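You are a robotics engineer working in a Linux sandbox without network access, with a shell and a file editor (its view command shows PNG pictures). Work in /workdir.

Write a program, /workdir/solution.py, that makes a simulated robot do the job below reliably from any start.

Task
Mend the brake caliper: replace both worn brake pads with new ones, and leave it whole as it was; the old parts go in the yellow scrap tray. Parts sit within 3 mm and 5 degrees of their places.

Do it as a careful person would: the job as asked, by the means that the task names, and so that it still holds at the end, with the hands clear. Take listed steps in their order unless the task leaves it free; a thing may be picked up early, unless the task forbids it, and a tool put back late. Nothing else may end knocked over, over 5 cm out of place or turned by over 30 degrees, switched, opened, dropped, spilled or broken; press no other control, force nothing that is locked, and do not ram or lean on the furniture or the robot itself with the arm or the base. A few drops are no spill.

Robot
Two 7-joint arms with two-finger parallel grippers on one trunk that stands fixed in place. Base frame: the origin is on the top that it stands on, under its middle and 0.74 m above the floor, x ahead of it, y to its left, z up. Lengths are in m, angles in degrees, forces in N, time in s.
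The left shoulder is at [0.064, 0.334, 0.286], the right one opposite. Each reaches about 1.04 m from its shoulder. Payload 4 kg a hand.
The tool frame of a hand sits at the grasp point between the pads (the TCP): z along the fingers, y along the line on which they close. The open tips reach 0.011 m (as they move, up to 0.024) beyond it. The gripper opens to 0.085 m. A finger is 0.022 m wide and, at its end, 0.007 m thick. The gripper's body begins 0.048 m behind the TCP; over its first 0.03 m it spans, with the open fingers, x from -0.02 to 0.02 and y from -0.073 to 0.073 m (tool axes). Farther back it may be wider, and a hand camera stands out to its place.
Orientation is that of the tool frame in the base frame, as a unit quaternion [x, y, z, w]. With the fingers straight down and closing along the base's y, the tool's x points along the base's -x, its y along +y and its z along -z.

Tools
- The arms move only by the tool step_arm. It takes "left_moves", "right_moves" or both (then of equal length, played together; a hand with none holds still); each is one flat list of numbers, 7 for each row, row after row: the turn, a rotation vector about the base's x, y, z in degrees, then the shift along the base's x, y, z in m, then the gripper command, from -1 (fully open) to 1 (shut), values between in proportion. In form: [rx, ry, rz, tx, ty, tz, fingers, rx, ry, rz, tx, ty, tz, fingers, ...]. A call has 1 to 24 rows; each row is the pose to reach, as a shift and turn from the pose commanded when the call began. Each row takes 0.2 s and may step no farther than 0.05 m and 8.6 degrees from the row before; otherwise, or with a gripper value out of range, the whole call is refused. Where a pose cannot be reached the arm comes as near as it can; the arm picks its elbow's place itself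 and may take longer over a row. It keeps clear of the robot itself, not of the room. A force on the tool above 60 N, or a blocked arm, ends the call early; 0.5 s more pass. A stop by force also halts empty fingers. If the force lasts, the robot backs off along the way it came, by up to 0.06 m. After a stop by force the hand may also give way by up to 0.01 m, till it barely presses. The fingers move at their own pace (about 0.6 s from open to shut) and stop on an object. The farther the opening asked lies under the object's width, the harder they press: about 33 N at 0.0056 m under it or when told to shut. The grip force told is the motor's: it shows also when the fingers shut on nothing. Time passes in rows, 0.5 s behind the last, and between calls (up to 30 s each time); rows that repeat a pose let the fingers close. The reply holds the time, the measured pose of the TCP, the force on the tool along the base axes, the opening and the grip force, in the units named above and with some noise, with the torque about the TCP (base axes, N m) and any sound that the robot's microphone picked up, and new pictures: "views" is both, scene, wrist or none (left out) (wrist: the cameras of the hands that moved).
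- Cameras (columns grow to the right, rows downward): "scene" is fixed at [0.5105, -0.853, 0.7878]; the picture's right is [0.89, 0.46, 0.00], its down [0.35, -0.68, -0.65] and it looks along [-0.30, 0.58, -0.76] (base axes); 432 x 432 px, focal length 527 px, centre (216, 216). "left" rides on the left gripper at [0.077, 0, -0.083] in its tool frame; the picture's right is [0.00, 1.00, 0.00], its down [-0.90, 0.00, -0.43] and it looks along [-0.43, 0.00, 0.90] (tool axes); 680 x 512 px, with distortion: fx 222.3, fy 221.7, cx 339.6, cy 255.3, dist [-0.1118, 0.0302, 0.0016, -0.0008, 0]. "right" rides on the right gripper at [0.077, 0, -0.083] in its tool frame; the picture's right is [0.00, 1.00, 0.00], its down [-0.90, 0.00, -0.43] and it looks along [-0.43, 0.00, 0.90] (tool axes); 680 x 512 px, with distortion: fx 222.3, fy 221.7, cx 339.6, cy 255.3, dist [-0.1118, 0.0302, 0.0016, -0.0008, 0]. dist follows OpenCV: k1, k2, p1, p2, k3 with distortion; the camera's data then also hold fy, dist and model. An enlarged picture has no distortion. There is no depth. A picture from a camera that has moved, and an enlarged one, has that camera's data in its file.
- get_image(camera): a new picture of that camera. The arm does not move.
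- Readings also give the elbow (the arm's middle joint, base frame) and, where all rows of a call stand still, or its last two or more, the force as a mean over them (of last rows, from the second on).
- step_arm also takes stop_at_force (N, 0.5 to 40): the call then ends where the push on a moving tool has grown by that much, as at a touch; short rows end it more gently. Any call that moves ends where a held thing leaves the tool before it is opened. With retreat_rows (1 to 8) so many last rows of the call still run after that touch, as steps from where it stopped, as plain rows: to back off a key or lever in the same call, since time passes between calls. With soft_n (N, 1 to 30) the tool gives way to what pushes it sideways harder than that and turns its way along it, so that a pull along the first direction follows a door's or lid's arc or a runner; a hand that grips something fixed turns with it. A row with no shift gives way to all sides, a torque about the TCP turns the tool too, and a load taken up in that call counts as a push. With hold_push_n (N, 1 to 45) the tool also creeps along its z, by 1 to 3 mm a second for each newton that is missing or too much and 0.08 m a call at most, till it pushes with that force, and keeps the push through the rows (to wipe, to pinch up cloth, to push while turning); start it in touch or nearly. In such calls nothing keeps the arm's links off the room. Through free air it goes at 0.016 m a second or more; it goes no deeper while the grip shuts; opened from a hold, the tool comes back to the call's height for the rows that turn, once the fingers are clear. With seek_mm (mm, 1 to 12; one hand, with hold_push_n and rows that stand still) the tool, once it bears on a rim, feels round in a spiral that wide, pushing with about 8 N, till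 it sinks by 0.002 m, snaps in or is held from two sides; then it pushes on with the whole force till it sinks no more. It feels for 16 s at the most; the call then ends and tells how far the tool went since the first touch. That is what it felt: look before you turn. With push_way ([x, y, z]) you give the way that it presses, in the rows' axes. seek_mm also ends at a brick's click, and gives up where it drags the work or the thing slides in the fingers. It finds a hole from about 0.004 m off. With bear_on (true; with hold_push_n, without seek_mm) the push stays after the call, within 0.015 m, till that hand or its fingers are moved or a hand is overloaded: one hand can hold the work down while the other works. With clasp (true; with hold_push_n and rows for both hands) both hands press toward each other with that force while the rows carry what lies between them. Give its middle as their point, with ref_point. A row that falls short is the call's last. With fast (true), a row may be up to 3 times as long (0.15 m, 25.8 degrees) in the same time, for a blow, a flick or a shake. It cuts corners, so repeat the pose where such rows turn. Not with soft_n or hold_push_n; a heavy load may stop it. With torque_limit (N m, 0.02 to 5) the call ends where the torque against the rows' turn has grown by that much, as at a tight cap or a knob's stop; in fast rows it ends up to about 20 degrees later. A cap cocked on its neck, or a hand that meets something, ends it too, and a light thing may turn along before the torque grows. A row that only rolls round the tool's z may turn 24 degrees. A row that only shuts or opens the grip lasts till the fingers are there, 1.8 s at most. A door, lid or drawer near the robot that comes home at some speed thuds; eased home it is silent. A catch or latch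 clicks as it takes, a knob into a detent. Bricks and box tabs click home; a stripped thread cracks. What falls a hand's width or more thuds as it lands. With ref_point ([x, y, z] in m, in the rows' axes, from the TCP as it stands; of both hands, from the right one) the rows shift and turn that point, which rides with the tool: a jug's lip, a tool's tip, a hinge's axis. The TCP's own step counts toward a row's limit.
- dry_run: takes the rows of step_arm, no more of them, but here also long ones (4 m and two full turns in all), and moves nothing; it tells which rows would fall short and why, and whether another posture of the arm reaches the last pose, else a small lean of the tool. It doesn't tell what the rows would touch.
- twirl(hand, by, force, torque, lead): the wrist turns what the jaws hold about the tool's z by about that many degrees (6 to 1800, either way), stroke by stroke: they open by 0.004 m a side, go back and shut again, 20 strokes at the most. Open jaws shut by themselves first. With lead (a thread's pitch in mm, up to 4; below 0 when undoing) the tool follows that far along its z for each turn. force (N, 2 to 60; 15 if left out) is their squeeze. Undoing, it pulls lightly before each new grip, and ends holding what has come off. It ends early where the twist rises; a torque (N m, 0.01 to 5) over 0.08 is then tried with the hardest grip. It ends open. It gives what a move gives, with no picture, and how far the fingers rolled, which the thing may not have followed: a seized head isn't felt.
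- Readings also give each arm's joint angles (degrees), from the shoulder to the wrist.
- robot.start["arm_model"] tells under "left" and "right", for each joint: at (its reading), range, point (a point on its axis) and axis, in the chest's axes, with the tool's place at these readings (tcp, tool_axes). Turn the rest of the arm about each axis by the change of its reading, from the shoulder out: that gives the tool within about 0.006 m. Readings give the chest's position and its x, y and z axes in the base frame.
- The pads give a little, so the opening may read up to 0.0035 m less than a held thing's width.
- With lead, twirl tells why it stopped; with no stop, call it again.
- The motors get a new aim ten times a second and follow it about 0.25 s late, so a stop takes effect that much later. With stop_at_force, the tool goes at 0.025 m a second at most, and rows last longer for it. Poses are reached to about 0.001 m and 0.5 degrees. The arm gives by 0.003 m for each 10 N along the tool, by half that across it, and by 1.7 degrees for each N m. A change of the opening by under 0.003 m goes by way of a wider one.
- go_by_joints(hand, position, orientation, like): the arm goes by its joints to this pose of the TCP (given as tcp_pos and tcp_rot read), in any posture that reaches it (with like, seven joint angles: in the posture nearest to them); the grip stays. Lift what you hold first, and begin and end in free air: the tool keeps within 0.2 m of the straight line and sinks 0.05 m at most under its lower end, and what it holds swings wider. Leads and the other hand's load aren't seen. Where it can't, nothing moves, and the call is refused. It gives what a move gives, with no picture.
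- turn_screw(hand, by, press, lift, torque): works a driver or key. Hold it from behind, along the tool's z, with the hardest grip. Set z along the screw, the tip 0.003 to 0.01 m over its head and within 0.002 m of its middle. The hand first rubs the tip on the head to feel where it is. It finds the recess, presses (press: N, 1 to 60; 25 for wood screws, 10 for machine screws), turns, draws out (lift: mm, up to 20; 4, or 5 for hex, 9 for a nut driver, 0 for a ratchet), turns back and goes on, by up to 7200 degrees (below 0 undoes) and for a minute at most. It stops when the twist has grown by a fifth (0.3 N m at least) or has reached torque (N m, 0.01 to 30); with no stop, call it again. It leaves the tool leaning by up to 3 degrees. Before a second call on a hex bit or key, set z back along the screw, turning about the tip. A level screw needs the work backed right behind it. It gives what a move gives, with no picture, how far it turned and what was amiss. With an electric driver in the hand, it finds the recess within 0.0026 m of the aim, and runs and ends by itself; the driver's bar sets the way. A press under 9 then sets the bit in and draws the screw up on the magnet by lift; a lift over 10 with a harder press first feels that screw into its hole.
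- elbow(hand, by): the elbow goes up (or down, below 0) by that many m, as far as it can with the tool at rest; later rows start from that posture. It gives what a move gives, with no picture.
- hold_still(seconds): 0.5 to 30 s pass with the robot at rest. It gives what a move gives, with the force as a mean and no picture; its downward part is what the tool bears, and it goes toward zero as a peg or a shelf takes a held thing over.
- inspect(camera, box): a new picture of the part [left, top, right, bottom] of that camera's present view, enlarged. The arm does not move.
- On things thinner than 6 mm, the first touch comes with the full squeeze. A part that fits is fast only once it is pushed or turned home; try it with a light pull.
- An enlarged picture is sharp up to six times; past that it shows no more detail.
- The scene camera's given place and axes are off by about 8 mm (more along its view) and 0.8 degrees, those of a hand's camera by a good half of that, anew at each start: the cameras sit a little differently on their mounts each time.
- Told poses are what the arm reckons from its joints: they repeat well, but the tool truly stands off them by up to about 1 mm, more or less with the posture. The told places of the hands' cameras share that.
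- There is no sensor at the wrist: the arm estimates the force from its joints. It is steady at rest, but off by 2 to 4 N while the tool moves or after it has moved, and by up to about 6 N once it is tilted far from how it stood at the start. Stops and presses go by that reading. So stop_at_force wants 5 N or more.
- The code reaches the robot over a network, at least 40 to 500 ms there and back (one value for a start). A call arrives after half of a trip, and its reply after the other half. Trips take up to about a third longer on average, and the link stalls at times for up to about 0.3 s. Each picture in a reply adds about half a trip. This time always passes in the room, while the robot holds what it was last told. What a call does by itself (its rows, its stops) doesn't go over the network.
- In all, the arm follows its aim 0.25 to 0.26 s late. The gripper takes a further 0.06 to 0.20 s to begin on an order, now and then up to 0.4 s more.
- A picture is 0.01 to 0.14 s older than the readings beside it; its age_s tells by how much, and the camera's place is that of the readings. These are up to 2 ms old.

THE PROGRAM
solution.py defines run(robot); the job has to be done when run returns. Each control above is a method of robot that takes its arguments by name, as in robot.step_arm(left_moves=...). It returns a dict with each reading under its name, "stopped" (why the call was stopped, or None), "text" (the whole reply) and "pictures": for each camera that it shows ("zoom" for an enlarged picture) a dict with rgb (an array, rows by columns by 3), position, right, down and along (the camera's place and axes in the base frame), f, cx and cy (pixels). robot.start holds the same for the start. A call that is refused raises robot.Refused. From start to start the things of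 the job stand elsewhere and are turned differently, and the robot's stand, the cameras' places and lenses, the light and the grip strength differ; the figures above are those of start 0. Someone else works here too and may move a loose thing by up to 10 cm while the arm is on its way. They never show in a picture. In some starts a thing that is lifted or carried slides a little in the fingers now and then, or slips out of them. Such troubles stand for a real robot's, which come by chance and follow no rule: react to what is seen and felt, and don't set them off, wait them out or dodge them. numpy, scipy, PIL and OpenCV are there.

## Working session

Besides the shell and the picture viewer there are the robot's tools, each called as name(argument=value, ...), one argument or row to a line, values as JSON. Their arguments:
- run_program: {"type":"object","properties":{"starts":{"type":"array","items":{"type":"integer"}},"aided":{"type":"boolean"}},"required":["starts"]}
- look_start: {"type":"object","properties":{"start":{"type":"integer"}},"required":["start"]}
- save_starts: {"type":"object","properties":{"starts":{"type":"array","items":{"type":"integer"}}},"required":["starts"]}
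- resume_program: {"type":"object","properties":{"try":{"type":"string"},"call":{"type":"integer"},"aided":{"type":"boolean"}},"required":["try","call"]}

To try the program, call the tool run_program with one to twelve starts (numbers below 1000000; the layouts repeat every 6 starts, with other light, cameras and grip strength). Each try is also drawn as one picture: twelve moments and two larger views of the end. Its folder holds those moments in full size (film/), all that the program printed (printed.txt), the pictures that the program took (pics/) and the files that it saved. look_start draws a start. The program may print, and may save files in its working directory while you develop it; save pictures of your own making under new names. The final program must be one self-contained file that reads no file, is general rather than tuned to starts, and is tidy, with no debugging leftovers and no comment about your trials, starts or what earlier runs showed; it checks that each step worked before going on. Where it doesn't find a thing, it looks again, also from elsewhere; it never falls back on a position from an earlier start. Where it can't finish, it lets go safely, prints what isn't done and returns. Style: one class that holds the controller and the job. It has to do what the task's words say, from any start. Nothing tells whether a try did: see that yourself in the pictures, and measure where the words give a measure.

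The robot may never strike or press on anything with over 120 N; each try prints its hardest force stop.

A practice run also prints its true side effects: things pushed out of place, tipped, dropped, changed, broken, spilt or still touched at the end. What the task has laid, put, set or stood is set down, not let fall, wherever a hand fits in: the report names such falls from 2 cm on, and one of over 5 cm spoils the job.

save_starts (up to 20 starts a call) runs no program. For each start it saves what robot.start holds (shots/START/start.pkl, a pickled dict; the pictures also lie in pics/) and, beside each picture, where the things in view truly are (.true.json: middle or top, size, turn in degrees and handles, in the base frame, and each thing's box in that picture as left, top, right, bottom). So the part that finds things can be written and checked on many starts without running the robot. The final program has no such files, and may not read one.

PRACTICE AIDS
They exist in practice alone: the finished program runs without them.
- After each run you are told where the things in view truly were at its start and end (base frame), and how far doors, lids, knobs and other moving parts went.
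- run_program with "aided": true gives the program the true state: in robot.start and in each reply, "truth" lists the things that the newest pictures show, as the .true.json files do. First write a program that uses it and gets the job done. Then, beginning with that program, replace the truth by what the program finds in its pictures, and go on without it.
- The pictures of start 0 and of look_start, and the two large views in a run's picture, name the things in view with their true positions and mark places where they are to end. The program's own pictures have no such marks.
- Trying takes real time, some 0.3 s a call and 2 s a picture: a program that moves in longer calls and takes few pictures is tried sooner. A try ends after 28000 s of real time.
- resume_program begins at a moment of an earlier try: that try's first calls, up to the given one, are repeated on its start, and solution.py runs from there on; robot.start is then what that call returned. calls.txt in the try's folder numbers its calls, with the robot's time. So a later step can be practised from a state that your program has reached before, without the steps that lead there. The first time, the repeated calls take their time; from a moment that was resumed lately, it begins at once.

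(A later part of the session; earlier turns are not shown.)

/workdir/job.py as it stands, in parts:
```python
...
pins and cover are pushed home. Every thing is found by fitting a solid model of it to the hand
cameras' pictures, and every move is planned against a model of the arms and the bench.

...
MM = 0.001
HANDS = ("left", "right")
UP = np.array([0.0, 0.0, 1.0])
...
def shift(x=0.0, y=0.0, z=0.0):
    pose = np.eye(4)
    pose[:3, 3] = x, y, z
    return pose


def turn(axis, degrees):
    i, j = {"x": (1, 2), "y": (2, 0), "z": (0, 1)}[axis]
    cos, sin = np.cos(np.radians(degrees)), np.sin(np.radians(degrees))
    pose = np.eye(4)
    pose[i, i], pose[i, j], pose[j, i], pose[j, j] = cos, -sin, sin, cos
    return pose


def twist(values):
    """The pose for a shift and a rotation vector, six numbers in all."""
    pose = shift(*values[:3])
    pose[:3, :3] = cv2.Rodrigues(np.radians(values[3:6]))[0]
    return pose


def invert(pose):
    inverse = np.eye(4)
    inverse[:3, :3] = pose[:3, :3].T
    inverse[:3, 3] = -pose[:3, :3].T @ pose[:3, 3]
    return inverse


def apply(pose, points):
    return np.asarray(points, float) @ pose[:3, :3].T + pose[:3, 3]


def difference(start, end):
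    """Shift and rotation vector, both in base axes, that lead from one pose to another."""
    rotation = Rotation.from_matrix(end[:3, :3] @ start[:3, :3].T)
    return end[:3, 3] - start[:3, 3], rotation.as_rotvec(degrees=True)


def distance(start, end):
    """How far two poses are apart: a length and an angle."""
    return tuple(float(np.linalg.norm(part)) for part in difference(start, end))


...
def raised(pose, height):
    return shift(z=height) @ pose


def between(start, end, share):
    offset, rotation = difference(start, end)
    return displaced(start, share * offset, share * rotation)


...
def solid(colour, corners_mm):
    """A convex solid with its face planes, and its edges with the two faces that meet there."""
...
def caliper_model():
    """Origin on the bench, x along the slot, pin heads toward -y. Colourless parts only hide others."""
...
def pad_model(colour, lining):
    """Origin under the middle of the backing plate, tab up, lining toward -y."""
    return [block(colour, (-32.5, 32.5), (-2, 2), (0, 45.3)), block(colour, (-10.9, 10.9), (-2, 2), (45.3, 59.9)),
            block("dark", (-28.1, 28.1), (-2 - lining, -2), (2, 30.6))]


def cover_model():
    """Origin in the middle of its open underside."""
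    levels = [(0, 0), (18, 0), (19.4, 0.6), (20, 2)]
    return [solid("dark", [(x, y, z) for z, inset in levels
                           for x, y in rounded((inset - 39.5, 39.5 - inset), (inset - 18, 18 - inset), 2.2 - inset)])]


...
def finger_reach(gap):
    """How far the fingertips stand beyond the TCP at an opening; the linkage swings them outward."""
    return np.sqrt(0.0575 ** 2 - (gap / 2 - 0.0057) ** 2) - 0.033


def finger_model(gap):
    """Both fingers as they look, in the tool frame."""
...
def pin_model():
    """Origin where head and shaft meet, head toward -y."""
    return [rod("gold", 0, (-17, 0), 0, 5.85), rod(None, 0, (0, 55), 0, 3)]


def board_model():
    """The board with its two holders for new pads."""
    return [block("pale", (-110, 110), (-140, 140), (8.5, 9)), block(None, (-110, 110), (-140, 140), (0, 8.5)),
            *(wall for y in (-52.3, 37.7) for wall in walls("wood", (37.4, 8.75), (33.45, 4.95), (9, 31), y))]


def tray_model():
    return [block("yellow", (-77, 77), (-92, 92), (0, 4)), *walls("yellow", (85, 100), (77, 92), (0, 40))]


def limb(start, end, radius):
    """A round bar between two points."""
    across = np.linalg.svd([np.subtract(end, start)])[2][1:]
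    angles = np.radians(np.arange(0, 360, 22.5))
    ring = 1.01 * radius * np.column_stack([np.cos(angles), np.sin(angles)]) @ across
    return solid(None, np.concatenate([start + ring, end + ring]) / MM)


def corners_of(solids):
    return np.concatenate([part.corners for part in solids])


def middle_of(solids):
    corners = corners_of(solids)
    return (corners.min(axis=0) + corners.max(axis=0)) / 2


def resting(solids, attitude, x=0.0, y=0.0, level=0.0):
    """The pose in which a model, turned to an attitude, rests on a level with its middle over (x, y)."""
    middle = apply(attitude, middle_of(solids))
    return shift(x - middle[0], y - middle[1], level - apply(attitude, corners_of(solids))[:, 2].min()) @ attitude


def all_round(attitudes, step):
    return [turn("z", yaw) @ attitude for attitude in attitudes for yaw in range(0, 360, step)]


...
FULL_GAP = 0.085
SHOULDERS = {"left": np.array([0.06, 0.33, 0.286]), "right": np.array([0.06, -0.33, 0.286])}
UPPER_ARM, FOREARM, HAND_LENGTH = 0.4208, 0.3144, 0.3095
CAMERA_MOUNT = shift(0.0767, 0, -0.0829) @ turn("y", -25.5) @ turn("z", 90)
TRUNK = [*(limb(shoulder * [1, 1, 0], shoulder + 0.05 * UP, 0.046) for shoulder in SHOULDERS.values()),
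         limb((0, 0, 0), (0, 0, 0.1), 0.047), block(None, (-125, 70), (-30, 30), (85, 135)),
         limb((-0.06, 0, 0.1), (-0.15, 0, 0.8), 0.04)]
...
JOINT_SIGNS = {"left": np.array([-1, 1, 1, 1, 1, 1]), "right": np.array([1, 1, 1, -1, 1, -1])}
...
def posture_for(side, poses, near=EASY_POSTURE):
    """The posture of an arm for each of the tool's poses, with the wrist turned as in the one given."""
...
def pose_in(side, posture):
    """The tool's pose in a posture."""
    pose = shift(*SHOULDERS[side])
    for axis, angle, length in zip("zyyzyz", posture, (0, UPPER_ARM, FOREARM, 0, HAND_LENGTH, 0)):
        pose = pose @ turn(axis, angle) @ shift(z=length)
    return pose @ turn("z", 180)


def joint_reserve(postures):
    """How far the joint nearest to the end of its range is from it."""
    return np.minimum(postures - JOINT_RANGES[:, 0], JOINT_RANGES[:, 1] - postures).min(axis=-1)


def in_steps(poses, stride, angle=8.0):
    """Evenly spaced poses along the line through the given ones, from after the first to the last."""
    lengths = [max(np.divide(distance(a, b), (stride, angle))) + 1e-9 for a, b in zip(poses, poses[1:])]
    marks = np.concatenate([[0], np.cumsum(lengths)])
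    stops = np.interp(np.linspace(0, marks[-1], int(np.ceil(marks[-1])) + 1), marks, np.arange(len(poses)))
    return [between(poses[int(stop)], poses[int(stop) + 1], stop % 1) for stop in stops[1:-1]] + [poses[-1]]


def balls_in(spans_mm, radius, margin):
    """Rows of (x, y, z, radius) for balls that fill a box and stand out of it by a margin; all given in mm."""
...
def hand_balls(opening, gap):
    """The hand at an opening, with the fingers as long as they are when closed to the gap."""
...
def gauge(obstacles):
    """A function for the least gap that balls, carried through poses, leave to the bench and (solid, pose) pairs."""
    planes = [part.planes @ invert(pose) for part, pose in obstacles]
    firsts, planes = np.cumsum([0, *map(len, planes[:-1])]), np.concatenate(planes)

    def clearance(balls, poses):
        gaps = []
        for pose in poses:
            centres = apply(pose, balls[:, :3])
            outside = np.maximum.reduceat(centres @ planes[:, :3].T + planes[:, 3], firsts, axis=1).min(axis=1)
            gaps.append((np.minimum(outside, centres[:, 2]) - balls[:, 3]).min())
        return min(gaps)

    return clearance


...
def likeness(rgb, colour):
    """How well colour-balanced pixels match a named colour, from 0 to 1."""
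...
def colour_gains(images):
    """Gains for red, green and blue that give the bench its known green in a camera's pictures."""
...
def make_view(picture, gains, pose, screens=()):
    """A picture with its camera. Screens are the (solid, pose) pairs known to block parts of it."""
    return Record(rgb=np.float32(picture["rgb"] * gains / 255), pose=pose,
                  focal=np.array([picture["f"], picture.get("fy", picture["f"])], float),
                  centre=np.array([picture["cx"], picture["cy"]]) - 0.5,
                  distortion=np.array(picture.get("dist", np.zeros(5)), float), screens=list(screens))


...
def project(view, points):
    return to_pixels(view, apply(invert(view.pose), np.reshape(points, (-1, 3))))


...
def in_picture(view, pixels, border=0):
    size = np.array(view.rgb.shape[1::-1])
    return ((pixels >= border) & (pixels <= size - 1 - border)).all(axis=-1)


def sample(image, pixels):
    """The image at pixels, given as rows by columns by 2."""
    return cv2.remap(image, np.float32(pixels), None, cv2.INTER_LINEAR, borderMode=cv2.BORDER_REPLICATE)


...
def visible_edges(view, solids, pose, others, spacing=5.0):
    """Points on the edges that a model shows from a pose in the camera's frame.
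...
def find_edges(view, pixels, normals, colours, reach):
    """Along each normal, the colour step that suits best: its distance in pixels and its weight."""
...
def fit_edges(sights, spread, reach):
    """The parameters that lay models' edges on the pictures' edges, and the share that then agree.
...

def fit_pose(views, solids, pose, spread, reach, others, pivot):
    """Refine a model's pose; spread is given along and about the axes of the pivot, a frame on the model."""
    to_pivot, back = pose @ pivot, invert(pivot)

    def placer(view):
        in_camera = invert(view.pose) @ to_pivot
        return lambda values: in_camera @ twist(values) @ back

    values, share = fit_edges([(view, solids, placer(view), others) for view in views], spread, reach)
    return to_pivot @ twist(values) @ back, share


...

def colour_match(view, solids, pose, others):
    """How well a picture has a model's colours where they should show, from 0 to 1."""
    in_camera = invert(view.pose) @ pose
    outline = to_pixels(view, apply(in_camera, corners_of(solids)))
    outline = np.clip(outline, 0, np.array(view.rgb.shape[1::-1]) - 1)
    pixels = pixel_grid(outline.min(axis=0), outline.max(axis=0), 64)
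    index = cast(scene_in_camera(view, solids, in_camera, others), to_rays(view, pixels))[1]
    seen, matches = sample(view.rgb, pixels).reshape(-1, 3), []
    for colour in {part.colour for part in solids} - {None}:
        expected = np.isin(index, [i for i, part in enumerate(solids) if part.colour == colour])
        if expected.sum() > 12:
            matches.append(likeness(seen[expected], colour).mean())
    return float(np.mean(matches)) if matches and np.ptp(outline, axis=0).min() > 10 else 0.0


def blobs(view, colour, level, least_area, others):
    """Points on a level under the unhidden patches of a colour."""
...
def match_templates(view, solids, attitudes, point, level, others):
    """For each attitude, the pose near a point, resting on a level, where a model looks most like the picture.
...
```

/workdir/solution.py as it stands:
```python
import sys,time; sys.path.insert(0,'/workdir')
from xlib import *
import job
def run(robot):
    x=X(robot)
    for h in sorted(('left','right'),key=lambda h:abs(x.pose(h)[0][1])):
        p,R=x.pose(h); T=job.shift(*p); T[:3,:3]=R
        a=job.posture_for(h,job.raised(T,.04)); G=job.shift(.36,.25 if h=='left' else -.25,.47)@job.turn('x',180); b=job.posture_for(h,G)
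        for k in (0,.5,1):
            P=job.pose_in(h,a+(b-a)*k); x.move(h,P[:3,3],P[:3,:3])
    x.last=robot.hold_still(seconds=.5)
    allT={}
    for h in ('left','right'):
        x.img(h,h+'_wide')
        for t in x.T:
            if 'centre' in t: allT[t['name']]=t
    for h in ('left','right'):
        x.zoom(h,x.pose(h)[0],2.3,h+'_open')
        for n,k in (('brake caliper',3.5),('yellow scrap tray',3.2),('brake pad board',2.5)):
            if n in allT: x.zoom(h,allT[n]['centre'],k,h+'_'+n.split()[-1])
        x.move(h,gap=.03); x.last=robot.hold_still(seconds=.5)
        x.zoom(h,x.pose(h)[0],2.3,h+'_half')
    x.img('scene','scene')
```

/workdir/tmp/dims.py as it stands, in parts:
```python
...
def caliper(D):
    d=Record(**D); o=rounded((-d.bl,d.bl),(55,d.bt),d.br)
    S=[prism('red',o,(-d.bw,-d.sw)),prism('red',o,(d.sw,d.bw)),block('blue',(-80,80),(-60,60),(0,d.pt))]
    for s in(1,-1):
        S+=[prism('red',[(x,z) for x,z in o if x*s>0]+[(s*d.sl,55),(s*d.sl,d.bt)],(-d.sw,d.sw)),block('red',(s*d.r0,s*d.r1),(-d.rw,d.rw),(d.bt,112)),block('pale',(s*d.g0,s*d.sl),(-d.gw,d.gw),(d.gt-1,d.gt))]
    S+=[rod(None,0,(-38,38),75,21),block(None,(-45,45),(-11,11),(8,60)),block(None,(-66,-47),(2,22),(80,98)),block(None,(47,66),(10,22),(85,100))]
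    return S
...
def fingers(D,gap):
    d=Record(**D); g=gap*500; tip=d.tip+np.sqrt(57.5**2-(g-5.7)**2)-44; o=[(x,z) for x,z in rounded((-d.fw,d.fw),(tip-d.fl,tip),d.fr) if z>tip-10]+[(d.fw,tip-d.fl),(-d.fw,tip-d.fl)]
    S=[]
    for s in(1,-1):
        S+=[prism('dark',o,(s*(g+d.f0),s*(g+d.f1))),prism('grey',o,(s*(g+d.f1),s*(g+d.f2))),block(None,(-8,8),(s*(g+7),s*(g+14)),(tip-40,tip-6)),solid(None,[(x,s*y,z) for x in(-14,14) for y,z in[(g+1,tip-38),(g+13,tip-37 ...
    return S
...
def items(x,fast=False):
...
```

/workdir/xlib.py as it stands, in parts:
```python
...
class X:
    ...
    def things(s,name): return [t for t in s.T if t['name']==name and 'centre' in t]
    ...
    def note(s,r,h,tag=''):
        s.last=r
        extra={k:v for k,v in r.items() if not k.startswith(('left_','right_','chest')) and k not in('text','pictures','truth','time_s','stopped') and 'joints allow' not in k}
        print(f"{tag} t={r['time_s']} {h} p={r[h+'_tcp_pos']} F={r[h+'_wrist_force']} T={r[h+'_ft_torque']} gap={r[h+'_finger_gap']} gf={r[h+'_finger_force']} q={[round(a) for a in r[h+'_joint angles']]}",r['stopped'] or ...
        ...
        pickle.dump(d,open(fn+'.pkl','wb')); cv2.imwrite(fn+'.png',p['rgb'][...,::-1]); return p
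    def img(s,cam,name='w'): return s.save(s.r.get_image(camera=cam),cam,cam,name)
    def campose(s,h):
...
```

```bash
cd /workdir && python3 - <<'E'
s=open('src/15_arms.py').read()
s=s.replace("        return min(gaps)\n","        return np.array(gaps)\n").replace('"""A function for the least gap that balls, carried through poses, leave to the bench and (solid, pose) pairs."""','"""A function for the gap that balls leave to the bench and to (solid, pose) pairs, at each of some poses."""')
open('src/15_arms.py','w').write(s)
E
cat > src/30_kinds.py <<'E'
# ------------------------------------------------------------------------------- kinds of things

LEVEL = np.eye(4)
ALONG_X, ALONG_Y, ALONG_Z = turn("z", 90), LEVEL, turn("x", 90)
FLAT = [turn("x", 90), turn("x", -90)]


def grips(point_mm, closing, width_mm, contacts, cost=0.0):
    """Grips on a point of a thing from all round the line on which the fingers close.

    A contact tells where the point lies on the fingers' faces, in mm aside from their middle and
    back from their tips, and what that adds to the cost.
    """
    width = width_mm * MM
    frames = [shift(*np.multiply(point_mm, MM)) @ closing @ turn("y", lean) @ turn("z", side)
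              for lean, side in product(range(0, 360, 5), (0, 180))]
    return [Record(pose=frame @ shift(aside * MM, 0, depth * MM - finger_reach(width)), cost=cost + extra,
                   width=width, opening=min(width + 0.009, FULL_GAP))
            for frame, (aside, depth, extra) in product(frames, contacts)]


def kind(name, solids, colour, rests=(LEVEL,), holds=()):
    corners = corners_of(solids) / MM
    balls = balls_in(zip(corners.min(axis=0), corners.max(axis=0)), 5, 0) if holds else None
    return Record(name=name, solids=solids, colour=colour, rests=rests, grips=holds, balls=balls)


EDGE_CONTACTS = [(0, 8, 0), (0, 6, 0.3), (0, 4, 0.8), (0, 1.2, 2),
                 (7, 4, 1.5), (-7, 4, 1.5), (10.3, 0.8, 3), (-10.3, 0.8, 3)]
PAD_GRIPS = (grips((0, 0, 55), ALONG_X, 22, EDGE_CONTACTS) + grips((0, 0, 32), ALONG_X, 65, EDGE_CONTACTS, 1))
COVER_CONTACTS = [(0, 7, 0), (0, 3, 0.4), (0, -1, 1), (7, 3, 1.2), (-7, 3, 1.2)]
COVER_GRIPS = grips((0, 0, 10), ALONG_Y, 36, COVER_CONTACTS) + grips((0, 0, 10), ALONG_X, 79, COVER_CONTACTS, 1)
PIN_GRIPS = [grip for roll, (y, cost) in product((0, 15, -15, 30, -30), ((-9, 0), (-13, 0.1), (-17, 0.6), (-3, 0.3)))
             for grip in grips((0, y, 0), turn("y", roll) @ ALONG_X, 11.4, [(0, 6, 0), (0, 3, 0.5)], cost + abs(roll) / 20)]

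CALIPER = kind("caliper", caliper_model(), "red")
BOARD = kind("pad board", board_model(), "wood")
TRAY = kind("scrap tray", tray_model(), "yellow")
COVER = kind("cover", cover_model(), "dark", [LEVEL, turn("x", 180), *FLAT, turn("y", 90), turn("y", -90)], COVER_GRIPS)
PIN = kind("pin", pin_model(), "gold", [LEVEL], PIN_GRIPS)
WORN_PAD = kind("worn pad", pad_model("brown", 1), "brown", [*FLAT, LEVEL], PAD_GRIPS)
NEW_PAD = kind("new pad", pad_model("teal", 5), "teal", [*FLAT, LEVEL], PAD_GRIPS)

COVER_SEAT = shift(z=0.106)
PIN_SEATS = [shift(x, -0.030, 0.098) for x in (-0.021, 0.021)]
PAD_SEATS = [turn("z", yaw) @ shift(0, 0.00925, 0.060) for yaw in (0, 180)]
HOLDER_SEATS = [shift(0, y, 0.009) for y in (-0.0502, 0.0398)]
PIN_TRAVEL = 0.039  # frees both pads and leaves the pin resting in the front wall
E
cat > src/40_job.py <<'E'
# -------------------------------------------------------------------------------------- the job

LOOKOUTS = {side: shift(0.36, y, 0.47) @ turn("x", 180) for side, y in zip(HANDS, (0.25, -0.25))}
STAND_OFF = shift(z=-0.035)
LIFT = 0.07
ATTEMPTS = 12
GOOD_FIT = 0.25
CELL, CELLS = 0.01, 280
HAND_OUTLINE = np.array([(0.085, 0, -0.09, 1), (-0.06, 0, -0.09, 1), (0, 0.06, -0.07, 1), (0, -0.06, -0.07, 1),
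                         (0.05, 0, -0.15, 1), (0, 0, -0.2, 1), (0, 0, -0.26, 1), (0, 0, -0.33, 1)])


def cell_of(points):
    """Indices into the maps of the bench."""
    return tuple(np.clip(np.rint(points[..., axis] / CELL).astype(int) + CELLS // 2, 0, CELLS - 1) for axis in (0, 1))


def pose_of(item):
    """A thing's or a hand's pose. Each has its place on a base: another thing, a hand, or None for the bench."""
    return LEVEL if item is None else pose_of(item.base) @ item.place


def rebase(thing, base):
    thing.base, thing.place = base, invert(pose_of(base)) @ pose_of(thing)


def is_near(pose, other, length, angle):
    return all(np.less(distance(pose, other), (length, angle)))


class CaliperJob:
    """The controller and the job. A step that cannot be done raises RuntimeError."""

    def __init__(self, robot):
        self.robot = robot
        self.hands = [Record(side=side, base=None, opening=FULL_GAP, mount=CAMERA_MOUNT, gains=np.ones(3),
                             lens=robot.start["pictures"][side]) for side in HANDS]
        self.note(robot.start)
        self.active = self.hands[0]
        self.bench = np.zeros((CELLS, CELLS), bool)
        self.unseen_below = np.full((CELLS, CELLS), 0.3)
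        self.things = []
        self.caliper, self.board, self.tray = self.add(CALIPER), self.add(BOARD), self.add(TRAY)
        self.cover = self.add(COVER, self.caliper, COVER_SEAT)
        self.pins = [self.add(PIN, self.caliper, seat) for seat in PIN_SEATS]
        self.worn_pads = [self.add(WORN_PAD, self.caliper, seat) for seat in PAD_SEATS]
        self.new_pads = [self.add(NEW_PAD, self.board, seat) for seat in HOLDER_SEATS]

    def add(self, its_kind, base=None, place=None):
        self.things.append(Record(kind=its_kind, base=base, place=place, grip=None))
        return self.things[-1]

    # ------------------------------------------------------------------------------------ steps

    def steps(self):
        yield "find the caliper, the new pads and the scrap tray", self.survey, ()
        yield "take the cover off", self.remove_cover, ()
        for which, pin, seat in zip(("first", "second"), self.pins, PIN_SEATS):
            yield f"draw the {which} pin", self.slide_pin, (pin, seat, PIN_TRAVEL)
        for which, pad in zip(("first", "second"), self.worn_pads):
            yield f"lay the {which} worn pad in the scrap tray", self.scrap_pad, (pad,)
        for which, pad, seat in zip(("first", "second"), self.new_pads, PAD_SEATS):
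            yield f"set the {which} new pad in", self.fit_pad, (pad, seat)
        for which, pin, seat in zip(("first", "second"), self.pins, PIN_SEATS):
            yield f"push the {which} pin home", self.slide_pin, (pin, seat, 0.0)
        yield "put the cover back on", self.fit_cover, ()

    def run(self):
        steps = list(self.steps())
        try:
            while steps:
                steps[0][1](*steps[0][2])
                steps.pop(0)
        except (RuntimeError, self.robot.Refused) as problem:
            print(f"Stopped: {problem}. Not done: {'; '.join(step[0] for step in steps)}.")
        self.park(self.active)

    def survey(self):
        for hand in sorted(self.hands, key=lambda each: abs(each.place[1, 3])):
            self.park(hand)
        for hand in self.hands:
            self.calibrate(hand)
        for thing in (self.caliper, self.board, self.tray):
            self.locate(thing)
        self.map_bench()
        self.active = min(self.hands, key=lambda each: distance(each.place, self.caliper.place)[0])

    def remove_cover(self):
        self.bring(self.cover, lambda: [self.bench_site(self.cover, [LEVEL]), self.bench_site(self.cover, COVER.rests)],
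                   lambda: apply(pose_of(self.cover), middle_of(COVER.solids))[2] < 0.05)

    def fit_cover(self):
        seats = [COVER_SEAT, COVER_SEAT @ turn("z", 180)]
        on_caliper = Record(base=self.caliper, places=seats, costs=0.0, depth=0.008)
        self.bring(self.cover, lambda: [on_caliper, self.bench_site(self.cover, [LEVEL])],
                   lambda: self.is_seated(self.cover, seats))

    def scrap_pad(self, pad):
        def in_tray():
            corners = apply(invert(pose_of(self.tray)) @ pose_of(pad), corners_of(pad.kind.solids))
            return (np.abs(corners) < (0.082, 0.097, 0.07)).all() and corners[:, 2].min() < 0.02

        places, costs = [], []
        for tilt, y, yaw in product((90, -90, 60, -60, 45, -45, 30, -30), (-0.04, 0.04), range(0, 360, 30)):
            places.append(resting(pad.kind.solids, turn("z", yaw) @ turn("x", tilt), 0, y, 0.004))
            costs.append(max(60 - abs(tilt), 0) / 4)
        site = Record(base=self.tray, places=places, costs=costs, depth=0)
        self.bring(pad, lambda: [site, self.bench_site(pad, FLAT)], in_tray)

    def fit_pad(self, pad, seat):
        in_caliper = Record(base=self.caliper, places=[seat], costs=0.0, depth=0.054)
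        self.bring(pad, lambda: [in_caliper], lambda: self.is_seated(pad, [seat]))

    def is_seated(self, thing, seats):
        return thing.base is self.caliper and any(is_near(thing.place, seat, 0.002, 3.5) for seat in seats)

    def slide_pin(self, pin, seat, drawn):
        """Slide a pin along its bore until its head stands off the wall by the length given."""
        for _ in range(ATTEMPTS):
            if abs(seat[1, 3] - drawn - pin.place[1, 3]) < 0.0012:
                return
            hand, grip, stop = self.plan_stroke(pin, seat, drawn)
            if self.grasp(hand, pin, grip):
                held = invert(pose_of(pin)) @ hand.place
                on_axis = pose_of(self.caliper) @ seat
                self.push(hand, on_axis @ shift(y=pin.place[1, 3] - seat[1, 3]) @ held, 15, 0.002)
                self.push(hand, on_axis @ shift(y=-stop if stop else 0.003) @ held, 20, 0.002)
                pin.place = seat @ shift(y=(invert(on_axis) @ hand.place @ invert(held))[1, 3])
                self.let_go(hand, grip)
                self.track(hand, pin)
        raise RuntimeError("a pin does not slide as far as it should")

    # --------------------------------------------------------------------------------- handling

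    def bring(self, thing, sites, has_arrived):
        """Take a thing to the first of the sites, by way of later ones where the grip has to change."""
        for _ in range(ATTEMPTS):
            if not thing.grip and has_arrived():
                return
            leg = self.route(thing, pose_of(thing), sites(), thing.grip)
            if leg is None:
                raise RuntimeError(f"no grip and way were found for the {thing.kind.name}")
            if thing.grip:
                self.put_down(leg.hand, thing, leg.site, leg.place)
            elif self.grasp(leg.hand, thing, leg.grip):
                self.lift(leg.hand, thing, leg.grip)
            if thing.grip and not self.is_held(thing):
                self.recover(thing)
        raise RuntimeError(f"the {thing.kind.name} does not get to its place")

    def grasp(self, hand, thing, grip):
        """Close the fingers on a thing. Tells whether they have it."""
        self.activate(hand)
        hand.opening = min(hand.opening, grip.opening)
        self.travel(hand, pose_of(thing) @ grip.pose @ STAND_OFF)
        self.set_fingers(hand, grip.opening)
        if not self.track(hand, thing):
            return False
        goal = pose_of(thing) @ grip.pose
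        self.move(hand, [goal @ shift(z=-0.02)], 0.01, rest=2)
        if not self.track(hand, thing):
            return False
        goal = pose_of(thing) @ grip.pose
        self.push(hand, goal, 10, 0.004)
        if is_near(hand.place, goal, 0.003, 2):
            self.set_fingers(hand, 0.0)
            if abs(hand.gap - grip.width) < 0.004:
                return True
        self.let_go(hand, grip)
        return False

    def lift(self, hand, thing, grip):
        rebase(thing, hand)
        thing.grip = grip
        goal = raised(hand.place, LIFT)
        self.push(hand, goal, 30, 0.005)
        if self.is_held(thing):
            self.refine(self.close_up(hand, thing), thing)

    def put_down(self, hand, thing, site, place):
        def tool_at(height):
            return raised(pose_of(site.base) @ place, height) @ invert(thing.place)

        self.travel(hand, tool_at(LIFT))
        if not self.is_held(thing):
            return
        view = self.close_up(hand, thing, site.base)
        self.refine(view, thing)
        if site.base and not self.refine(view, site.base):
            self.locate(site.base)
            return
        if site.depth:
            for _ in range(4):
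                self.move(hand, [tool_at(site.depth)], 0.01, rest=3)
                view = self.close_up(hand, thing)
                self.refine(view, thing)
                self.refine(view, site.base)
                if is_near(pose_of(thing), raised(pose_of(site.base) @ place, site.depth), 0.0004, 0.5):
                    break
            self.push(hand, tool_at(site.depth - 0.012), 7, 0.001)
            self.push(hand, tool_at(-0.003), 10, 0.002)
        else:
            self.move(hand, [tool_at(0.025)], 0.015)
            self.push(hand, tool_at(-0.002), 6, 0.002)
        if self.is_held(thing):
            grip, thing.grip = thing.grip, None
            rebase(thing, site.base)
            self.let_go(hand, grip)
            self.track(hand, thing)

    def let_go(self, hand, grip):
        self.set_fingers(hand, grip.opening)
        self.move(hand, [hand.place @ STAND_OFF], 0.012, rest=1)

    @staticmethod
    def is_held(thing):
        return thing.base.gap > thing.grip.width / 2

    def recover(self, thing):
        """Find a thing that has slipped out of the fingers."""
        self.set_fingers(thing.base, thing.grip.opening)
        thing.grip = None
        rebase(thing, None)
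        self.locate(thing)

    # --------------------------------------------------------------------------------- planning

    def route(self, thing, start, sites, grip=None):
        """The first leg of a way to the first site. Later sites are stopovers that lead on to earlier ones."""
        for rank, site in enumerate(sites):
            for leg in islice(self.legs(thing, start, site, grip), 6):
                if rank == 0 or self.route(thing, pose_of(site.base) @ leg.place, sites[:rank]):
                    return leg
        return None

    def legs(self, thing, start, site, grip):
        """Ways to take a thing from a pose to a site, the best first and one for each of its places."""
        hands, choices = self.hands, thing.kind.grips
        if grip:
            hands, choices = [thing.base], [Record(**{**vars(grip), "pose": invert(thing.place)})]
        poses = np.array([choice.pose for choice in choices])
        goals = pose_of(site.base) @ np.reshape(site.places, (-1, 4, 4))
        costs = np.full((len(hands), len(goals), len(choices)), np.inf)
        for hand, table in zip(hands, costs):
            first = np.zeros(1) if grip else self.effort(hand, start @ poses) + [choice.cost for choice in choices]
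            usable = np.isfinite(first)
            if usable.any() and len(goals):
                table[:, usable] = (first[usable] + self.effort(hand, goals[:, None] @ poses[usable])
                                    + np.reshape(site.costs, (-1, 1)))
        own = [(part, start) for part in thing.kind.solids]
        at_start = [gauge(self.obstacles(hand, thing) + own) for hand in hands]
        at_goal = [gauge(self.obstacles(hand, thing)) for hand in hands]
        can_take = lru_cache(None)(lambda h, c: bool(grip) or self.has_room(at_start[h], hands[h], choices[c], start))
        is_free = lru_cache(None)(lambda p: site.depth or at_goal[0](thing.kind.balls, [raised(goals[p], 0.004)]) > 0)
        taken, slack = set(), 0.003 if grip else 0.0005
        for index in np.argsort(costs, axis=None)[:np.isfinite(costs).sum()]:
            h, p, c = np.unravel_index(index, costs.shape)
            if (p not in taken and is_free(p) and can_take(h, c)
                    and self.has_room(at_goal[h], hands[h], choices[c], goals[p], slack)):
                taken.add(p)
                yield Record(hand=hands[h], grip=choices[c], site=site, place=site.places[p])

    @staticmethod
    def has_room(clearance, hand, grip, pose, slack=0.0):
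        """Whether a hand can come to a grip on a thing at a pose, and lift it from there."""
        tool = pose @ grip.pose
        balls = hand_balls(grip.opening, grip.width)
        if clearance(balls, [tool]) < -slack:
            return False
        way = [tool, tool @ between(LEVEL, STAND_OFF, 0.4), tool @ STAND_OFF, raised(tool, LIFT / 3), raised(tool, LIFT)]
        postures = posture_for(hand.side, np.array(way), posture_for(hand.side, tool))
        return joint_reserve(postures).min() > 0 and clearance(balls, way[1:]).min() > -slack

    def plan_stroke(self, pin, seat, drawn):
        """The hand and grip that slide a pin farthest toward its goal, and how far out the pin then stands."""
        on_axis, now = pose_of(self.caliper) @ seat, seat[1, 3] - pin.place[1, 3]
        poses = np.array([grip.pose for grip in PIN.grips])
        gauges = [gauge(self.obstacles(hand, pin)) for hand in self.hands]
        for stop in np.linspace(drawn, now, 5)[:-1]:
            way = np.array([on_axis @ shift(y=-out) for out in np.linspace(now, stop, 3)])
            costs = np.array([self.effort(hand, way[:, None] @ poses).max(axis=0) for hand in self.hands])
            costs += [grip.cost for grip in PIN.grips]
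            for index in np.argsort(costs, axis=None)[:np.isfinite(costs).sum()]:
                h, g = np.unravel_index(index, costs.shape)
                if all(self.has_room(gauges[h], self.hands[h], PIN.grips[g], pose, -0.001) for pose in way):
                    return self.hands[h], PIN.grips[g], stop
        raise RuntimeError("no hand has room to slide a pin")

    def effort(self, hand, poses):
        """What speaks against each of some poses of a hand; infinite where the arm cannot take it."""
        reserve = joint_reserve(posture_for(hand.side, poses))
        tilt = np.degrees(np.arccos(np.clip(-poses[..., 2, 2], -1, 1)))
        reach = np.linalg.norm(poses[..., :2, 3] - SHOULDERS[hand.side][:2], axis=-1)
        cost = (tilt / 40) ** 2 + 4 / (np.abs(reserve) + 2) + 5 * reach + 6 * self.share_unseen(poses)
        return np.where((reserve > 0) & (tilt < 80), cost, np.inf)

    def share_unseen(self, poses):
        """How much of a hand, at each of some poses, is in room that has not been seen to be empty."""
        points = np.einsum("...ij,nj->...ni", poses, HAND_OUTLINE)
        tops = self.unseen_below[cell_of(points)]
        return ((tops > 0) & (points[..., 2] < tops + 0.04)).mean(axis=-1)

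    def bench_site(self, thing, attitudes):
        """Places near a thing where it can lie on the bare bench."""
        room = ndimage.distance_transform_edt(self.bench) * CELL
        spots = (2 * np.argwhere(room[::2, ::2] > 0.03) - CELLS // 2) * CELL
        costs = 8 * np.linalg.norm(spots - pose_of(thing)[:2, 3], axis=1) - 50 * np.minimum(room[cell_of(spots)], 0.08)
        site = Record(base=None, places=[], costs=[], depth=0)
        while len(site.places) < 72 and len(spots):
            best = costs.argmin()
            for attitude in all_round(attitudes, 30):
                place = resting(thing.kind.solids, attitude, *spots[best])
                if room[cell_of(apply(place, corners_of(thing.kind.solids)))].min() > 0.015:
                    site.places.append(place)
                    site.costs.append(costs[best])
            apart = np.linalg.norm(spots - spots[best], axis=1) > 0.05
            spots, costs = spots[apart], costs[apart]
        return site

    def plan_way(self, hand, goal):
        """Three stretches to a pose: up as far as needed, over by the joints, and down."""
        load = self.load_of(hand)
        balls = hand_balls(round(hand.gap, 3), round(hand.gap, 3))
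        if load:
            carried = np.column_stack([apply(load.place, load.kind.balls[:, :3]), load.kind.balls[:, 3]])
            balls = np.concatenate([balls, carried])
        clearance = gauge(self.obstacles(hand, load))
        final, best, least = posture_for(hand.side, goal), None, np.inf
        for rise, drop in sorted(product((0, 0.04, 0.1, 0.2), repeat=2), key=sum):
            ends = np.array([posture_for(hand.side, raised(hand.place, rise), hand.posture),
                             posture_for(hand.side, raised(goal, drop), final)])
            if rise + drop < least and (joint_reserve(ends)[[rise > 0, drop > 0]] > 0).all():
                swing = [pose_in(hand.side, posture)
                         for posture in np.linspace(*ends, int(np.ptp(ends, axis=0).sum() / 8) + 3)]
                gaps = clearance(balls, swing[1:-1])
                upright = [raised(pose, height / 2) for pose, height in ((hand.place, rise), (goal, drop)) if height]
                cost = (rise + drop + 20 * np.maximum(0.025 - gaps, 0).mean() + 10 * max(0.012 - gaps.min(), 0)
                        + self.share_unseen(np.array(swing)).mean())
                if cost < least and (np.append(gaps, clearance(balls, upright)) > 0).all():
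                    best, least = [swing[:1]] * (rise > 0) + [swing[1:]] + [[goal]] * (drop > 0), cost
        if best is None:
            raise RuntimeError(f"no clear way was found for the {hand.side} arm")
        return best

    def obstacles(self, hand, *left_out):
        """All (solid, pose) pairs around a hand, with the other arm at its lookout."""
        side = HANDS[hand.side == "left"]
        tool, shoulder = LOOKOUTS[side][:3, 3], SHOULDERS[side]
        elbow, wrist = shoulder + UPPER_ARM * UP, tool + HAND_LENGTH * UP
        robot = TRUNK + [limb(shoulder, elbow, 0.06), limb(elbow, wrist, 0.06), limb(wrist, tool - 0.02 * UP, 0.085)]
        return [(part, LEVEL) for part in robot] + [
            (part, pose_of(thing)) for thing in self.things for part in thing.kind.solids
            if all(thing is not other for other in left_out) and (thing.base or thing).place is not None]

    def load_of(self, hand):
        return next((thing for thing in self.things if thing.base is hand), None)

    # ----------------------------------------------------------------------------------- seeing

    def view(self, hand, picture):
        screens = [(part, hand.place) for part in finger_model(hand.gap)]
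        return make_view(picture, hand.gains, hand.place @ hand.mount, screens)

    def wide_view(self, hand):
        return self.view(hand, self.note(self.robot.get_image(camera=hand.side))["pictures"][hand.side])

    def zoom(self, hand, points, margin):
        """An enlarged view of points and a margin round them."""
        wide = make_view(hand.lens, hand.gains, hand.place @ hand.mount)
        pixels = project(wide, points[:, None] + margin * np.concatenate([np.eye(3), -np.eye(3)]))
        size = np.array(wide.rgb.shape[1::-1])
        low, high = np.clip([pixels.min(axis=0), pixels.max(axis=0)], 0, size)
        half = size / 2 * np.clip(((high - low) / size).max(), 1 / 6, 0.7)
        middle = np.clip((low + high) / 2, half, size - half)
        box = [int(edge) for edge in (*(middle - half), *(middle + half))]
        return self.view(hand, self.robot.inspect(camera=hand.side, box=box)["pictures"]["zoom"])

    def close_up(self, hand, *things):
        corners = [apply(pose_of(thing), corners_of(thing.kind.solids)) for thing in things if thing]
        return self.zoom(hand, np.concatenate(corners), 0.02)

    def calibrate(self, hand):
        """Find a camera's colour balance from the bench and its true mount from the fingers that it sees."""
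        hand.gains = colour_gains([hand.lens["rgb"], self.robot.get_image(camera=hand.side)["pictures"][hand.side]["rgb"]])
        sights = []
        for opening in (0.03, FULL_GAP):
            self.set_fingers(hand, opening)
            view = self.zoom(hand, apply(hand.place, [(0, opening / 2, 0), (0, -opening / 2, 0)]), 0.03)
            view.screens = []
            sights.append((view, finger_model(hand.gap), lambda values: invert(CAMERA_MOUNT @ twist(values)), ()))
        values, share = fit_edges(sights, [0.005] * 3 + [0.5] * 3, 0.008)
        if share < 0.5:
            raise RuntimeError(f"the {hand.side} camera does not show the fingers as expected")
        hand.mount = CAMERA_MOUNT @ twist(values)

    def map_bench(self):
        """Note where the bench is bare, and how low the room over it is known to be empty."""
        steps = (np.arange(CELLS) - CELLS // 2) * CELL
        cells = np.stack([*np.meshgrid(steps, steps, indexing="ij"), np.zeros((CELLS, CELLS))], axis=-1)
        for hand in self.hands:
            view = self.wide_view(hand)
            pixels = project(view, cells).reshape(CELLS, CELLS, 2)
            bare = likeness(sample(cv2.blur(view.rgb, (3, 3)), pixels), "green") > 0.5
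            bare = ndimage.binary_opening(ndimage.binary_closing(bare & in_picture(view, pixels)))
            self.bench |= bare
            for height in np.arange(0, 0.3, CELL):
                points = cells[bare] + (view.pose[:3, 3] - cells[bare]) * height / view.pose[2, 3]
                np.minimum.at(self.unseen_below, cell_of(points), height)
        for thing in (self.caliper, self.board, self.tray):
            extent = corners_of(thing.kind.solids).max(axis=0) + 0.02
            self.unseen_below[(np.abs(apply(invert(thing.place), cells)) < extent).all(axis=-1)] = 0
        self.unseen_below = ndimage.maximum_filter(ndimage.minimum_filter(self.unseen_below, 2), 7)

    def refine(self, view, thing):
        """Correct a thing's place from a view. Tells whether the view shows it there."""
        solids, others = thing.kind.solids, self.obstacles(self.active, thing)
        pose, pivot = pose_of(thing), shift(*middle_of(solids))
        spread, reach = (0.004, 0.004, 0.004, 4, 4, 4), 0.005
        if thing.grip:
            pivot = invert(thing.place) @ shift(z=finger_reach(thing.grip.width) - 0.005)
            spread = (0.003, 0.0005, 0.003, 1.5, 8, 1.5)
        elif thing.kind is PIN:
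            pivot, spread, reach = shift(y=-0.022 - thing.place[1, 3]), (0.0002, 0.003, 0.0002, 3, 0, 2), 0.004
        elif not thing.kind.grips:
            pivot = shift(z=corners_of(solids)[:, 2].max())
            spread, reach = (0.005, 0.005, 0.002, 0.2, 0.2, 2), 0.008
        elif thing.base is self.caliper:
            spread, reach = (0.0005, 0.0005, 0.002, 1, 1, 1), 0.003
        pose, share = fit_pose([view], solids, pose, spread, reach, others, pivot)
        if share * colour_match(view, solids, pose, others) < GOOD_FIT:
            return False
        thing.place = invert(pose_of(thing.base)) @ pose
        return True

    def track(self, hand, thing):
        """Measure a thing from close by. Tells whether it is where it was; if not, it is searched for."""
        view = self.close_up(hand, thing)
        for item in (thing.base, thing):
            if item and item is not self.tray and not self.refine(view, item):
                self.locate(item)
                return False
        return True

    def locate(self, thing):
        """Find a thing anew, from one viewpoint after another."""
        for hand in sorted(self.hands, key=lambda each: each is not self.active):
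            if self.spot(hand, thing):
                return
            self.park(hand)
            if self.spot(hand, thing):
                return
        raise RuntimeError(f"the {thing.kind.name} is nowhere to be seen")

    def spot(self, hand, thing):
        """Search a hand camera's present view for a thing. Tells whether it is found."""
        riders = [other for other in self.things if other.base is thing]
        solids = thing.kind.solids + [solid(part.colour, apply(rider.place, part.corners) / MM)
                                      for rider in riders for part in rider.kind.solids]
        others, attitudes = self.obstacles(hand, thing, *riders), all_round(thing.kind.rests, 15)
        wide = self.wide_view(hand)
        level = 0.08 if thing is self.caliper else 0.015
        guesses = [match_templates(wide, solids, attitudes, point, 0, others)[0]
                   for point in blobs(wide, thing.kind.colour, level, 1.5e-4, others)]
        fits = []
        for score, guess in sorted(guesses, key=lambda each: -each[0])[:2]:
            if score > 0.3:
                middle = apply(guess, middle_of(solids))
                view = self.zoom(hand, apply(guess, corners_of(solids)), 0.03)
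                for _, pose in match_templates(view, solids, attitudes, middle, 0, others)[:3]:
                    for start in (pose, shift(*middle) @ turn("z", 180) @ shift(*-middle) @ pose):
                        fitted, share = fit_pose([view], solids, start, (0.02, 0.02, 0.005, 1, 1, 10), 0.02, others, LEVEL)
                        fits.append((share * colour_match(view, solids, fitted, others) ** 2, fitted))
                if max(fit[0] for fit in fits) > GOOD_FIT:
                    thing.base, thing.place = None, max(fits, key=lambda fit: fit[0])[1]
                    return True
        return False

    # ----------------------------------------------------------------------------------- moving

    def note(self, reply):
        """Take over the readings of a reply."""
        for hand in self.hands:
            if f"{hand.side}_tcp_pos" in reply:
                hand.place = shift(*reply[f"{hand.side}_tcp_pos"])
                hand.place[:3, :3] = Rotation.from_quat(reply[f"{hand.side}_tcp_rot"]).as_matrix()
                hand.gap = reply[f"{hand.side}_finger_gap"]
                hand.posture = np.delete(reply[f"{hand.side}_joint angles"], 2) * JOINT_SIGNS[hand.side]
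                hand.elbow_height = reply[f"{hand.side}_elbow"][2]
        return reply

    def move(self, hand, poses, stride=0.04, rest=0, **options):
        """Lead the tool through poses and let it rest for some rows. Tells whether nothing stopped it."""
        steps = in_steps([hand.place, *poses], stride) + [poses[-1]] * rest
        for first in range(0, len(steps), 20):
            rows = []
            for pose in steps[first:first + 20]:
                offset, rotation = difference(hand.place, pose)
                rows += [*rotation.tolist(), *offset.tolist(), 1 - 2 * hand.opening / FULL_GAP]
            if self.note(self.robot.step_arm(**{f"{hand.side}_moves": rows}, **options))["stopped"]:
                return False
        return True

    def push(self, hand, goal, force, stride):
        """Move slowly toward a pose until it is reached or something resists with the force."""
        return self.move(hand, [goal], stride, stop_at_force=force)

    def set_fingers(self, hand, opening):
        hand.opening = opening
        self.move(hand, [hand.place])

    def travel(self, hand, goal):
        """Go to a pose on a clear way. Ends early if the hand loses its load."""
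        load = self.load_of(hand)
        for _ in range(4):
            if is_near(hand.place, goal, 0.004, 2) or (load and not self.is_held(load)):
                return
            for stretch in self.plan_way(hand, goal):
                if not self.move(hand, stretch):
                    break
            pitch = posture_for(hand.side, hand.place)[1]
            sag = SHOULDERS[hand.side][2] + UPPER_ARM * np.cos(np.radians(pitch)) - hand.elbow_height
            if sag > 0.08:
                self.note(self.robot.elbow(hand=hand.side, by=float(sag)))
        raise RuntimeError(f"the {hand.side} arm does not get where it should")

    def activate(self, hand):
        """Clear the bench for a hand: only one is away from its lookout at a time."""
        if hand is not self.active:
            self.park(self.active)
            self.active = hand

    def park(self, hand):
        self.travel(hand, LOOKOUTS[hand.side])


def run(robot):
    CaliperJob(robot).run()
E
cat > devtail.py <<'E'
# ======================================================================= development harness
import pickle as _pk, time as _tm, os as _os, traceback as _tb, json as _js
np.set_printoptions(precision=1, suppress=True, linewidth=250)
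_CFG = __CFG__
_LOG = None; _DEPTH = [0]; _N = [0]; _TRUTH = {}
def _six(T): return np.r_[T[:3, 3] * 1000, Rotation.from_matrix(T[:3, :3]).as_rotvec(degrees=True)]
def _log(*a): print('  ' * _DEPTH[0], *a, file=_LOG, flush=True)
class _Proxy:
    def __init__(s, r): s._r = r; s.start = r.start; s.Refused = r.Refused
    def __getattr__(s, name):
        f = getattr(s._r, name)
        def call(**kw):
            try: r = f(**kw)
            except s.Refused as e: _log('REFUSED', name, e); raise
            _N[0] += 1
            if 'truth' in r: _TRUTH['last'] = r['truth']
            if name in ('inspect', 'get_image'):
                if _CFG.get('truth') and 'truth' in r:
                    _log(f'#{_N[0]} truth', [(t['name'].split()[0], *np.round(np.array(t['centre'])*1000).astype(int).tolist(), t['yaw'], t['tilt']) for t in r['truth'] if 'centre' in t and any(k in t['name'] for k in _CFG['truth'])])
                return r
            h = kw.get('hand') or ('left' if 'left_moves' in kw else 'right')
            if name == 'dry_run': _log(f'#{_N[0]} dry', r['text'][:200]); return r
            ex = {k: v for k, v in r.items() if not k.startswith(('left_', 'right_', 'chest')) and k not in ('text', 'pictures', 'truth', 'time_s', 'stopped') and 'joints allow' not in k}
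            o = {k: v for k, v in kw.items() if not k.endswith('_moves') and k != 'hand'}
            _log(f"#{_N[0]} {name[:5]}{len(kw.get(h + '_moves', [])) // 7} {h[0]} t={r['time_s']} p={np.array(r[h + '_tcp_pos']) * 1000} F={r[h + '_wrist_force']} gap={r[h + '_finger_gap'] * 1000:.1f} q={[round(a) for a in r[h + '_joint angles']]}".replace(', ', ' '),
                 *[f'{k}={v}' for k, v in o.items()], (r['stopped'] or '')[:90], ex or '')
            return r
        return call
def _name(x):
    if isinstance(x, Record): return x.kind.name if hasattr(x, 'kind') else getattr(x, 'side', '')
    return ''
def _wrap(n):
    f = getattr(CaliperJob, n)
    def g(self, *a, **k):
        _log(n, *[_name(x) for x in a]); _DEPTH[0] += 1; t = _tm.process_time()
        try: r = f(self, *a, **k)
        finally: _DEPTH[0] -= 1
        t = _tm.process_time() - t
        if n == 'route' and r: _log('->', r.hand.side, 'grip', _six(r.grip.pose), r.grip.width, 'cost', r.grip.cost, 'z', (a[1] @ r.grip.pose)[:3, 2] * 100, 'to', _name(r.site.base), _six(r.place), 'z', (pose_of(r.site.base) @ r.place @ r.grip.pose)[:3, 2] * 100, f'cpu {t:.1f}')
        elif n == 'plan_stroke': _log('->', r[0].side, _six(r[1].pose), 'z', r[1].pose[:3, 2] * 100, 'cost', r[1].cost, r[2], f'cpu {t:.1f}')
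        elif isinstance(r, (bool, np.bool_)) and not r or t > 3: _log('->', n, r if isinstance(r, (bool, np.bool_)) else '', f'cpu {t:.1f}')
        return r
    setattr(CaliperJob, n, g)
def _overlay(view, items, fn):
    im = np.clip(view.rgb[..., ::-1] ** 0.8 * 255, 0, 255).astype(np.uint8).copy()
    for solids, pose, others in items:
        pts, px, n, col = visible_edges(view, solids, invert(view.pose) @ pose, others)
        if len(pts) < 1: continue
        off, w = find_edges(view, px, n, col, 4)
        for p, o, k in zip(px, off, w):
            cv2.circle(im, tuple((p * 16).round().astype(int).tolist()), 16, (0, 255, 0) if k > 0.03 and abs(o) < 1.5 else (255, 0, 255), -1, cv2.LINE_AA, 4)
    cv2.imwrite(fn, im)
def _install():
    for n in _CFG.get('wrap', 'route plan_stroke grasp lift put_down recover locate spot track insert lay'.split()):
        if hasattr(CaliperJob, n): _wrap(n)
    g = globals(); last = {}
    fp, cm, rf, sp = fit_pose, colour_match, CaliperJob.refine, CaliperJob.spot
    def fit(views, solids, pose, spread, reach, others, pivot):
        r = fp(views, solids, pose, spread, reach, others, pivot); last.update(pose=r[0], share=r[1], solids=solids, others=others, view=views[-1]); return r
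    def col(*a): last['cm'] = cm(*a); return last['cm']
    def refine(self, view, thing, *a, **k):
        before = pose_of(thing); r = rf(self, view, thing, *a, **k)
        _log(f"#{_N[0]} refine {thing.kind.name} {'ok' if r else 'FAIL'} sh={last['share']:.2f} cm={last['cm']:.2f} d={_six(invert(before) @ last['pose'])} place={_six(thing.place)}")
        _overlay(view, [(last['solids'], last['pose'], last['others'])], f"o/{_N[0]:03d}_{thing.kind.name.split()[0]}.jpg"); return r
    def spot(self, hand, thing, *a, **k):
        r = sp(self, hand, thing, *a, **k)
        if r:
            _log('  found', thing.kind.name, _six(pose_of(thing)), 'up', pose_of(thing)[2, :3] * 100)
            _overlay(last['view'], [(last['solids'], pose_of(thing), last['others'])], f"o/{_N[0]:03d}_found_{thing.kind.name.split()[0]}.jpg")
        return r
    vw = CaliperJob.view
    def view(self, hand, picture):
        state = {k: v for k, v in vars(self).items() if k != 'robot'}
        _save(f'v/{_N[0]:03d}.pkl', dict(state=state, side=hand.side, pic=picture, truth=_TRUTH.get('last'))); return vw(self, hand, picture)
    g['fit_pose'], g['colour_match'], CaliperJob.refine, CaliperJob.spot, CaliperJob.view = fit, col, refine, spot, view
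_KINDS = ['CALIPER', 'BOARD', 'TRAY', 'COVER', 'PIN', 'WORN_PAD', 'NEW_PAD']
def _save(fn, obj):
    ids = {id(globals()[k]): k for k in _KINDS}
    for h in obj['state']['hands']: ids[id(h.lens['rgb'])] = 'RGB'
    class P(_pk.Pickler):
        def persistent_id(s, o): return ids.get(id(o))
    with open(fn, 'wb') as f: P(f).dump(obj)
def _load(fn):
    class U(_pk.Unpickler):
        def persistent_load(s, k): return np.zeros((512, 680, 3), np.uint8) if k == 'RGB' else globals()[k]
    return U(open(fn, 'rb')).load()
def run(robot):
    global _LOG
    _LOG = open('log.txt', 'w')
    for d in 'ovc': _os.makedirs(d, exist_ok=True)
    _install(); proxy = _Proxy(robot); first = 0
    if 'arm_model' in robot.start: job = CaliperJob(proxy)
    else:
        c = _load(_CFG['resume']); job = CaliperJob.__new__(CaliperJob); vars(job).update(c['state']); job.robot = proxy
        first, _N[0] = c['step'], c['calls']; job.note(proxy.hold_still(seconds=0.5))
    def staged(i, label, f):
        def g(*a):
            _save(f'c/{i}.pkl', dict(state={k: v for k, v in vars(job).items() if k != 'robot'}, step=i, calls=_N[0]))
            _log(f'=== STEP {i} after call {_N[0]}: {label}')
            if i == _CFG.get('until'): raise SystemExit
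            _CFG['step'] = i; f(*a)
        return g
    steps = [(l, staged(i, l, f), a) for i, (l, f, a) in enumerate(job.steps())][first:]
    CaliperJob.steps = lambda self: steps
    if _CFG.get('hook'): exec(open(_CFG['hook']).read(), globals()); hook(job)
    try: job.run()
    except SystemExit: pass
    except Exception: _log(_tb.format_exc()); print(_tb.format_exc()[-600:])
E
cat > build.py <<'E'
"""build.py [final] [key=value ...]: job.py from src/; solution.py = job.py (+ dev harness unless final)"""
import glob,sys,ast
text='\n\n\n'.join(open(f).read().strip('\n') for f in sorted(glob.glob('/workdir/src/*.py')))+'\n'
def val(v):
    try: return ast.literal_eval(v)
    except Exception: return v
cfg={a.split('=')[0]:val(a.split('=',1)[1]) for a in sys.argv[1:] if '=' in a}
dev=text+'\n\n'+open('/workdir/devtail.py').read().replace('__CFG__',repr(cfg))
open('/workdir/job.py','w').write(text); open('/workdir/devjob.py','w').write(dev)
open('/workdir/solution.py','w').write(text if 'final' in sys.argv else dev)
E
python3 build.py "truth=['pin','brake pad','cover']" && time python3 -c "import devjob"
```

```text
real	0m1.673s
user	0m0.704s
sys	0m0.189s
```

run_program(
  starts=[9],
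  aided=true,
)

```text
start 9: the program ran to its end; ended at 232 s after 157 calls; force stops 0; side effects: none; picture: runs/010_start9/film.png
truly, at the start (base frame, m): brake caliper middle [0.32, 0.211, 0.056], turned 169.0 degrees; new brake pad middle [0.559, 0.261, 0.039], turned -171.0 degrees; new brake pad middle [0.572, 0.172, 0.039], turned -171.0 degrees; pad pin middle [0.344, 0.218, 0.098], turned 169.0 degrees; pad pin middle [0.302, 0.226, 0.098], turned 169.0 degrees; dust cover middle [0.32, 0.211, 0.116], turned 169.0 degrees; yellow scrap tray top [0.064, 0.166, 0.004], turned 178.0 degrees; brake caliper leaflet middle [0.319, -0.088, 0.133], turned 174.0 degrees; brake pad board middle [0.567, 0.209, 0.016], turned -171.0 degrees
truly, at the end (base frame, m): brake caliper middle [0.32, 0.211, 0.056], turned 169.0 degrees; new brake pad middle [0.319, 0.205, 0.09], turned 169.0 degrees; new brake pad middle [0.572, 0.172, 0.039], turned -171.0 degrees; pad pin middle [0.35, 0.257, 0.096], turned 168.0 degrees; pad pin middle [0.31, 0.264, 0.096], turned 168.0 degrees; dust cover middle [0.341, 0.339, 0.01], turned 150.0 degrees; worn brake pad middle [0.067, 0.203, 0.007], turned -153.0 degrees; worn brake pad middle [0.066, 0.125, 0.007], turned -92.0 degrees; yellow scrap tray top [0.063, 0.166, 0.004], turned 178.0 degrees; brake caliper leaflet middle [0.319, -0.088, 0.133], turned 174.0 degrees
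Stopped: the new pad is nowhere to be seen. Not done: set the first new pad in; set the second new pad in; push the first pin home; push the second pin home; put the cover back on.
```

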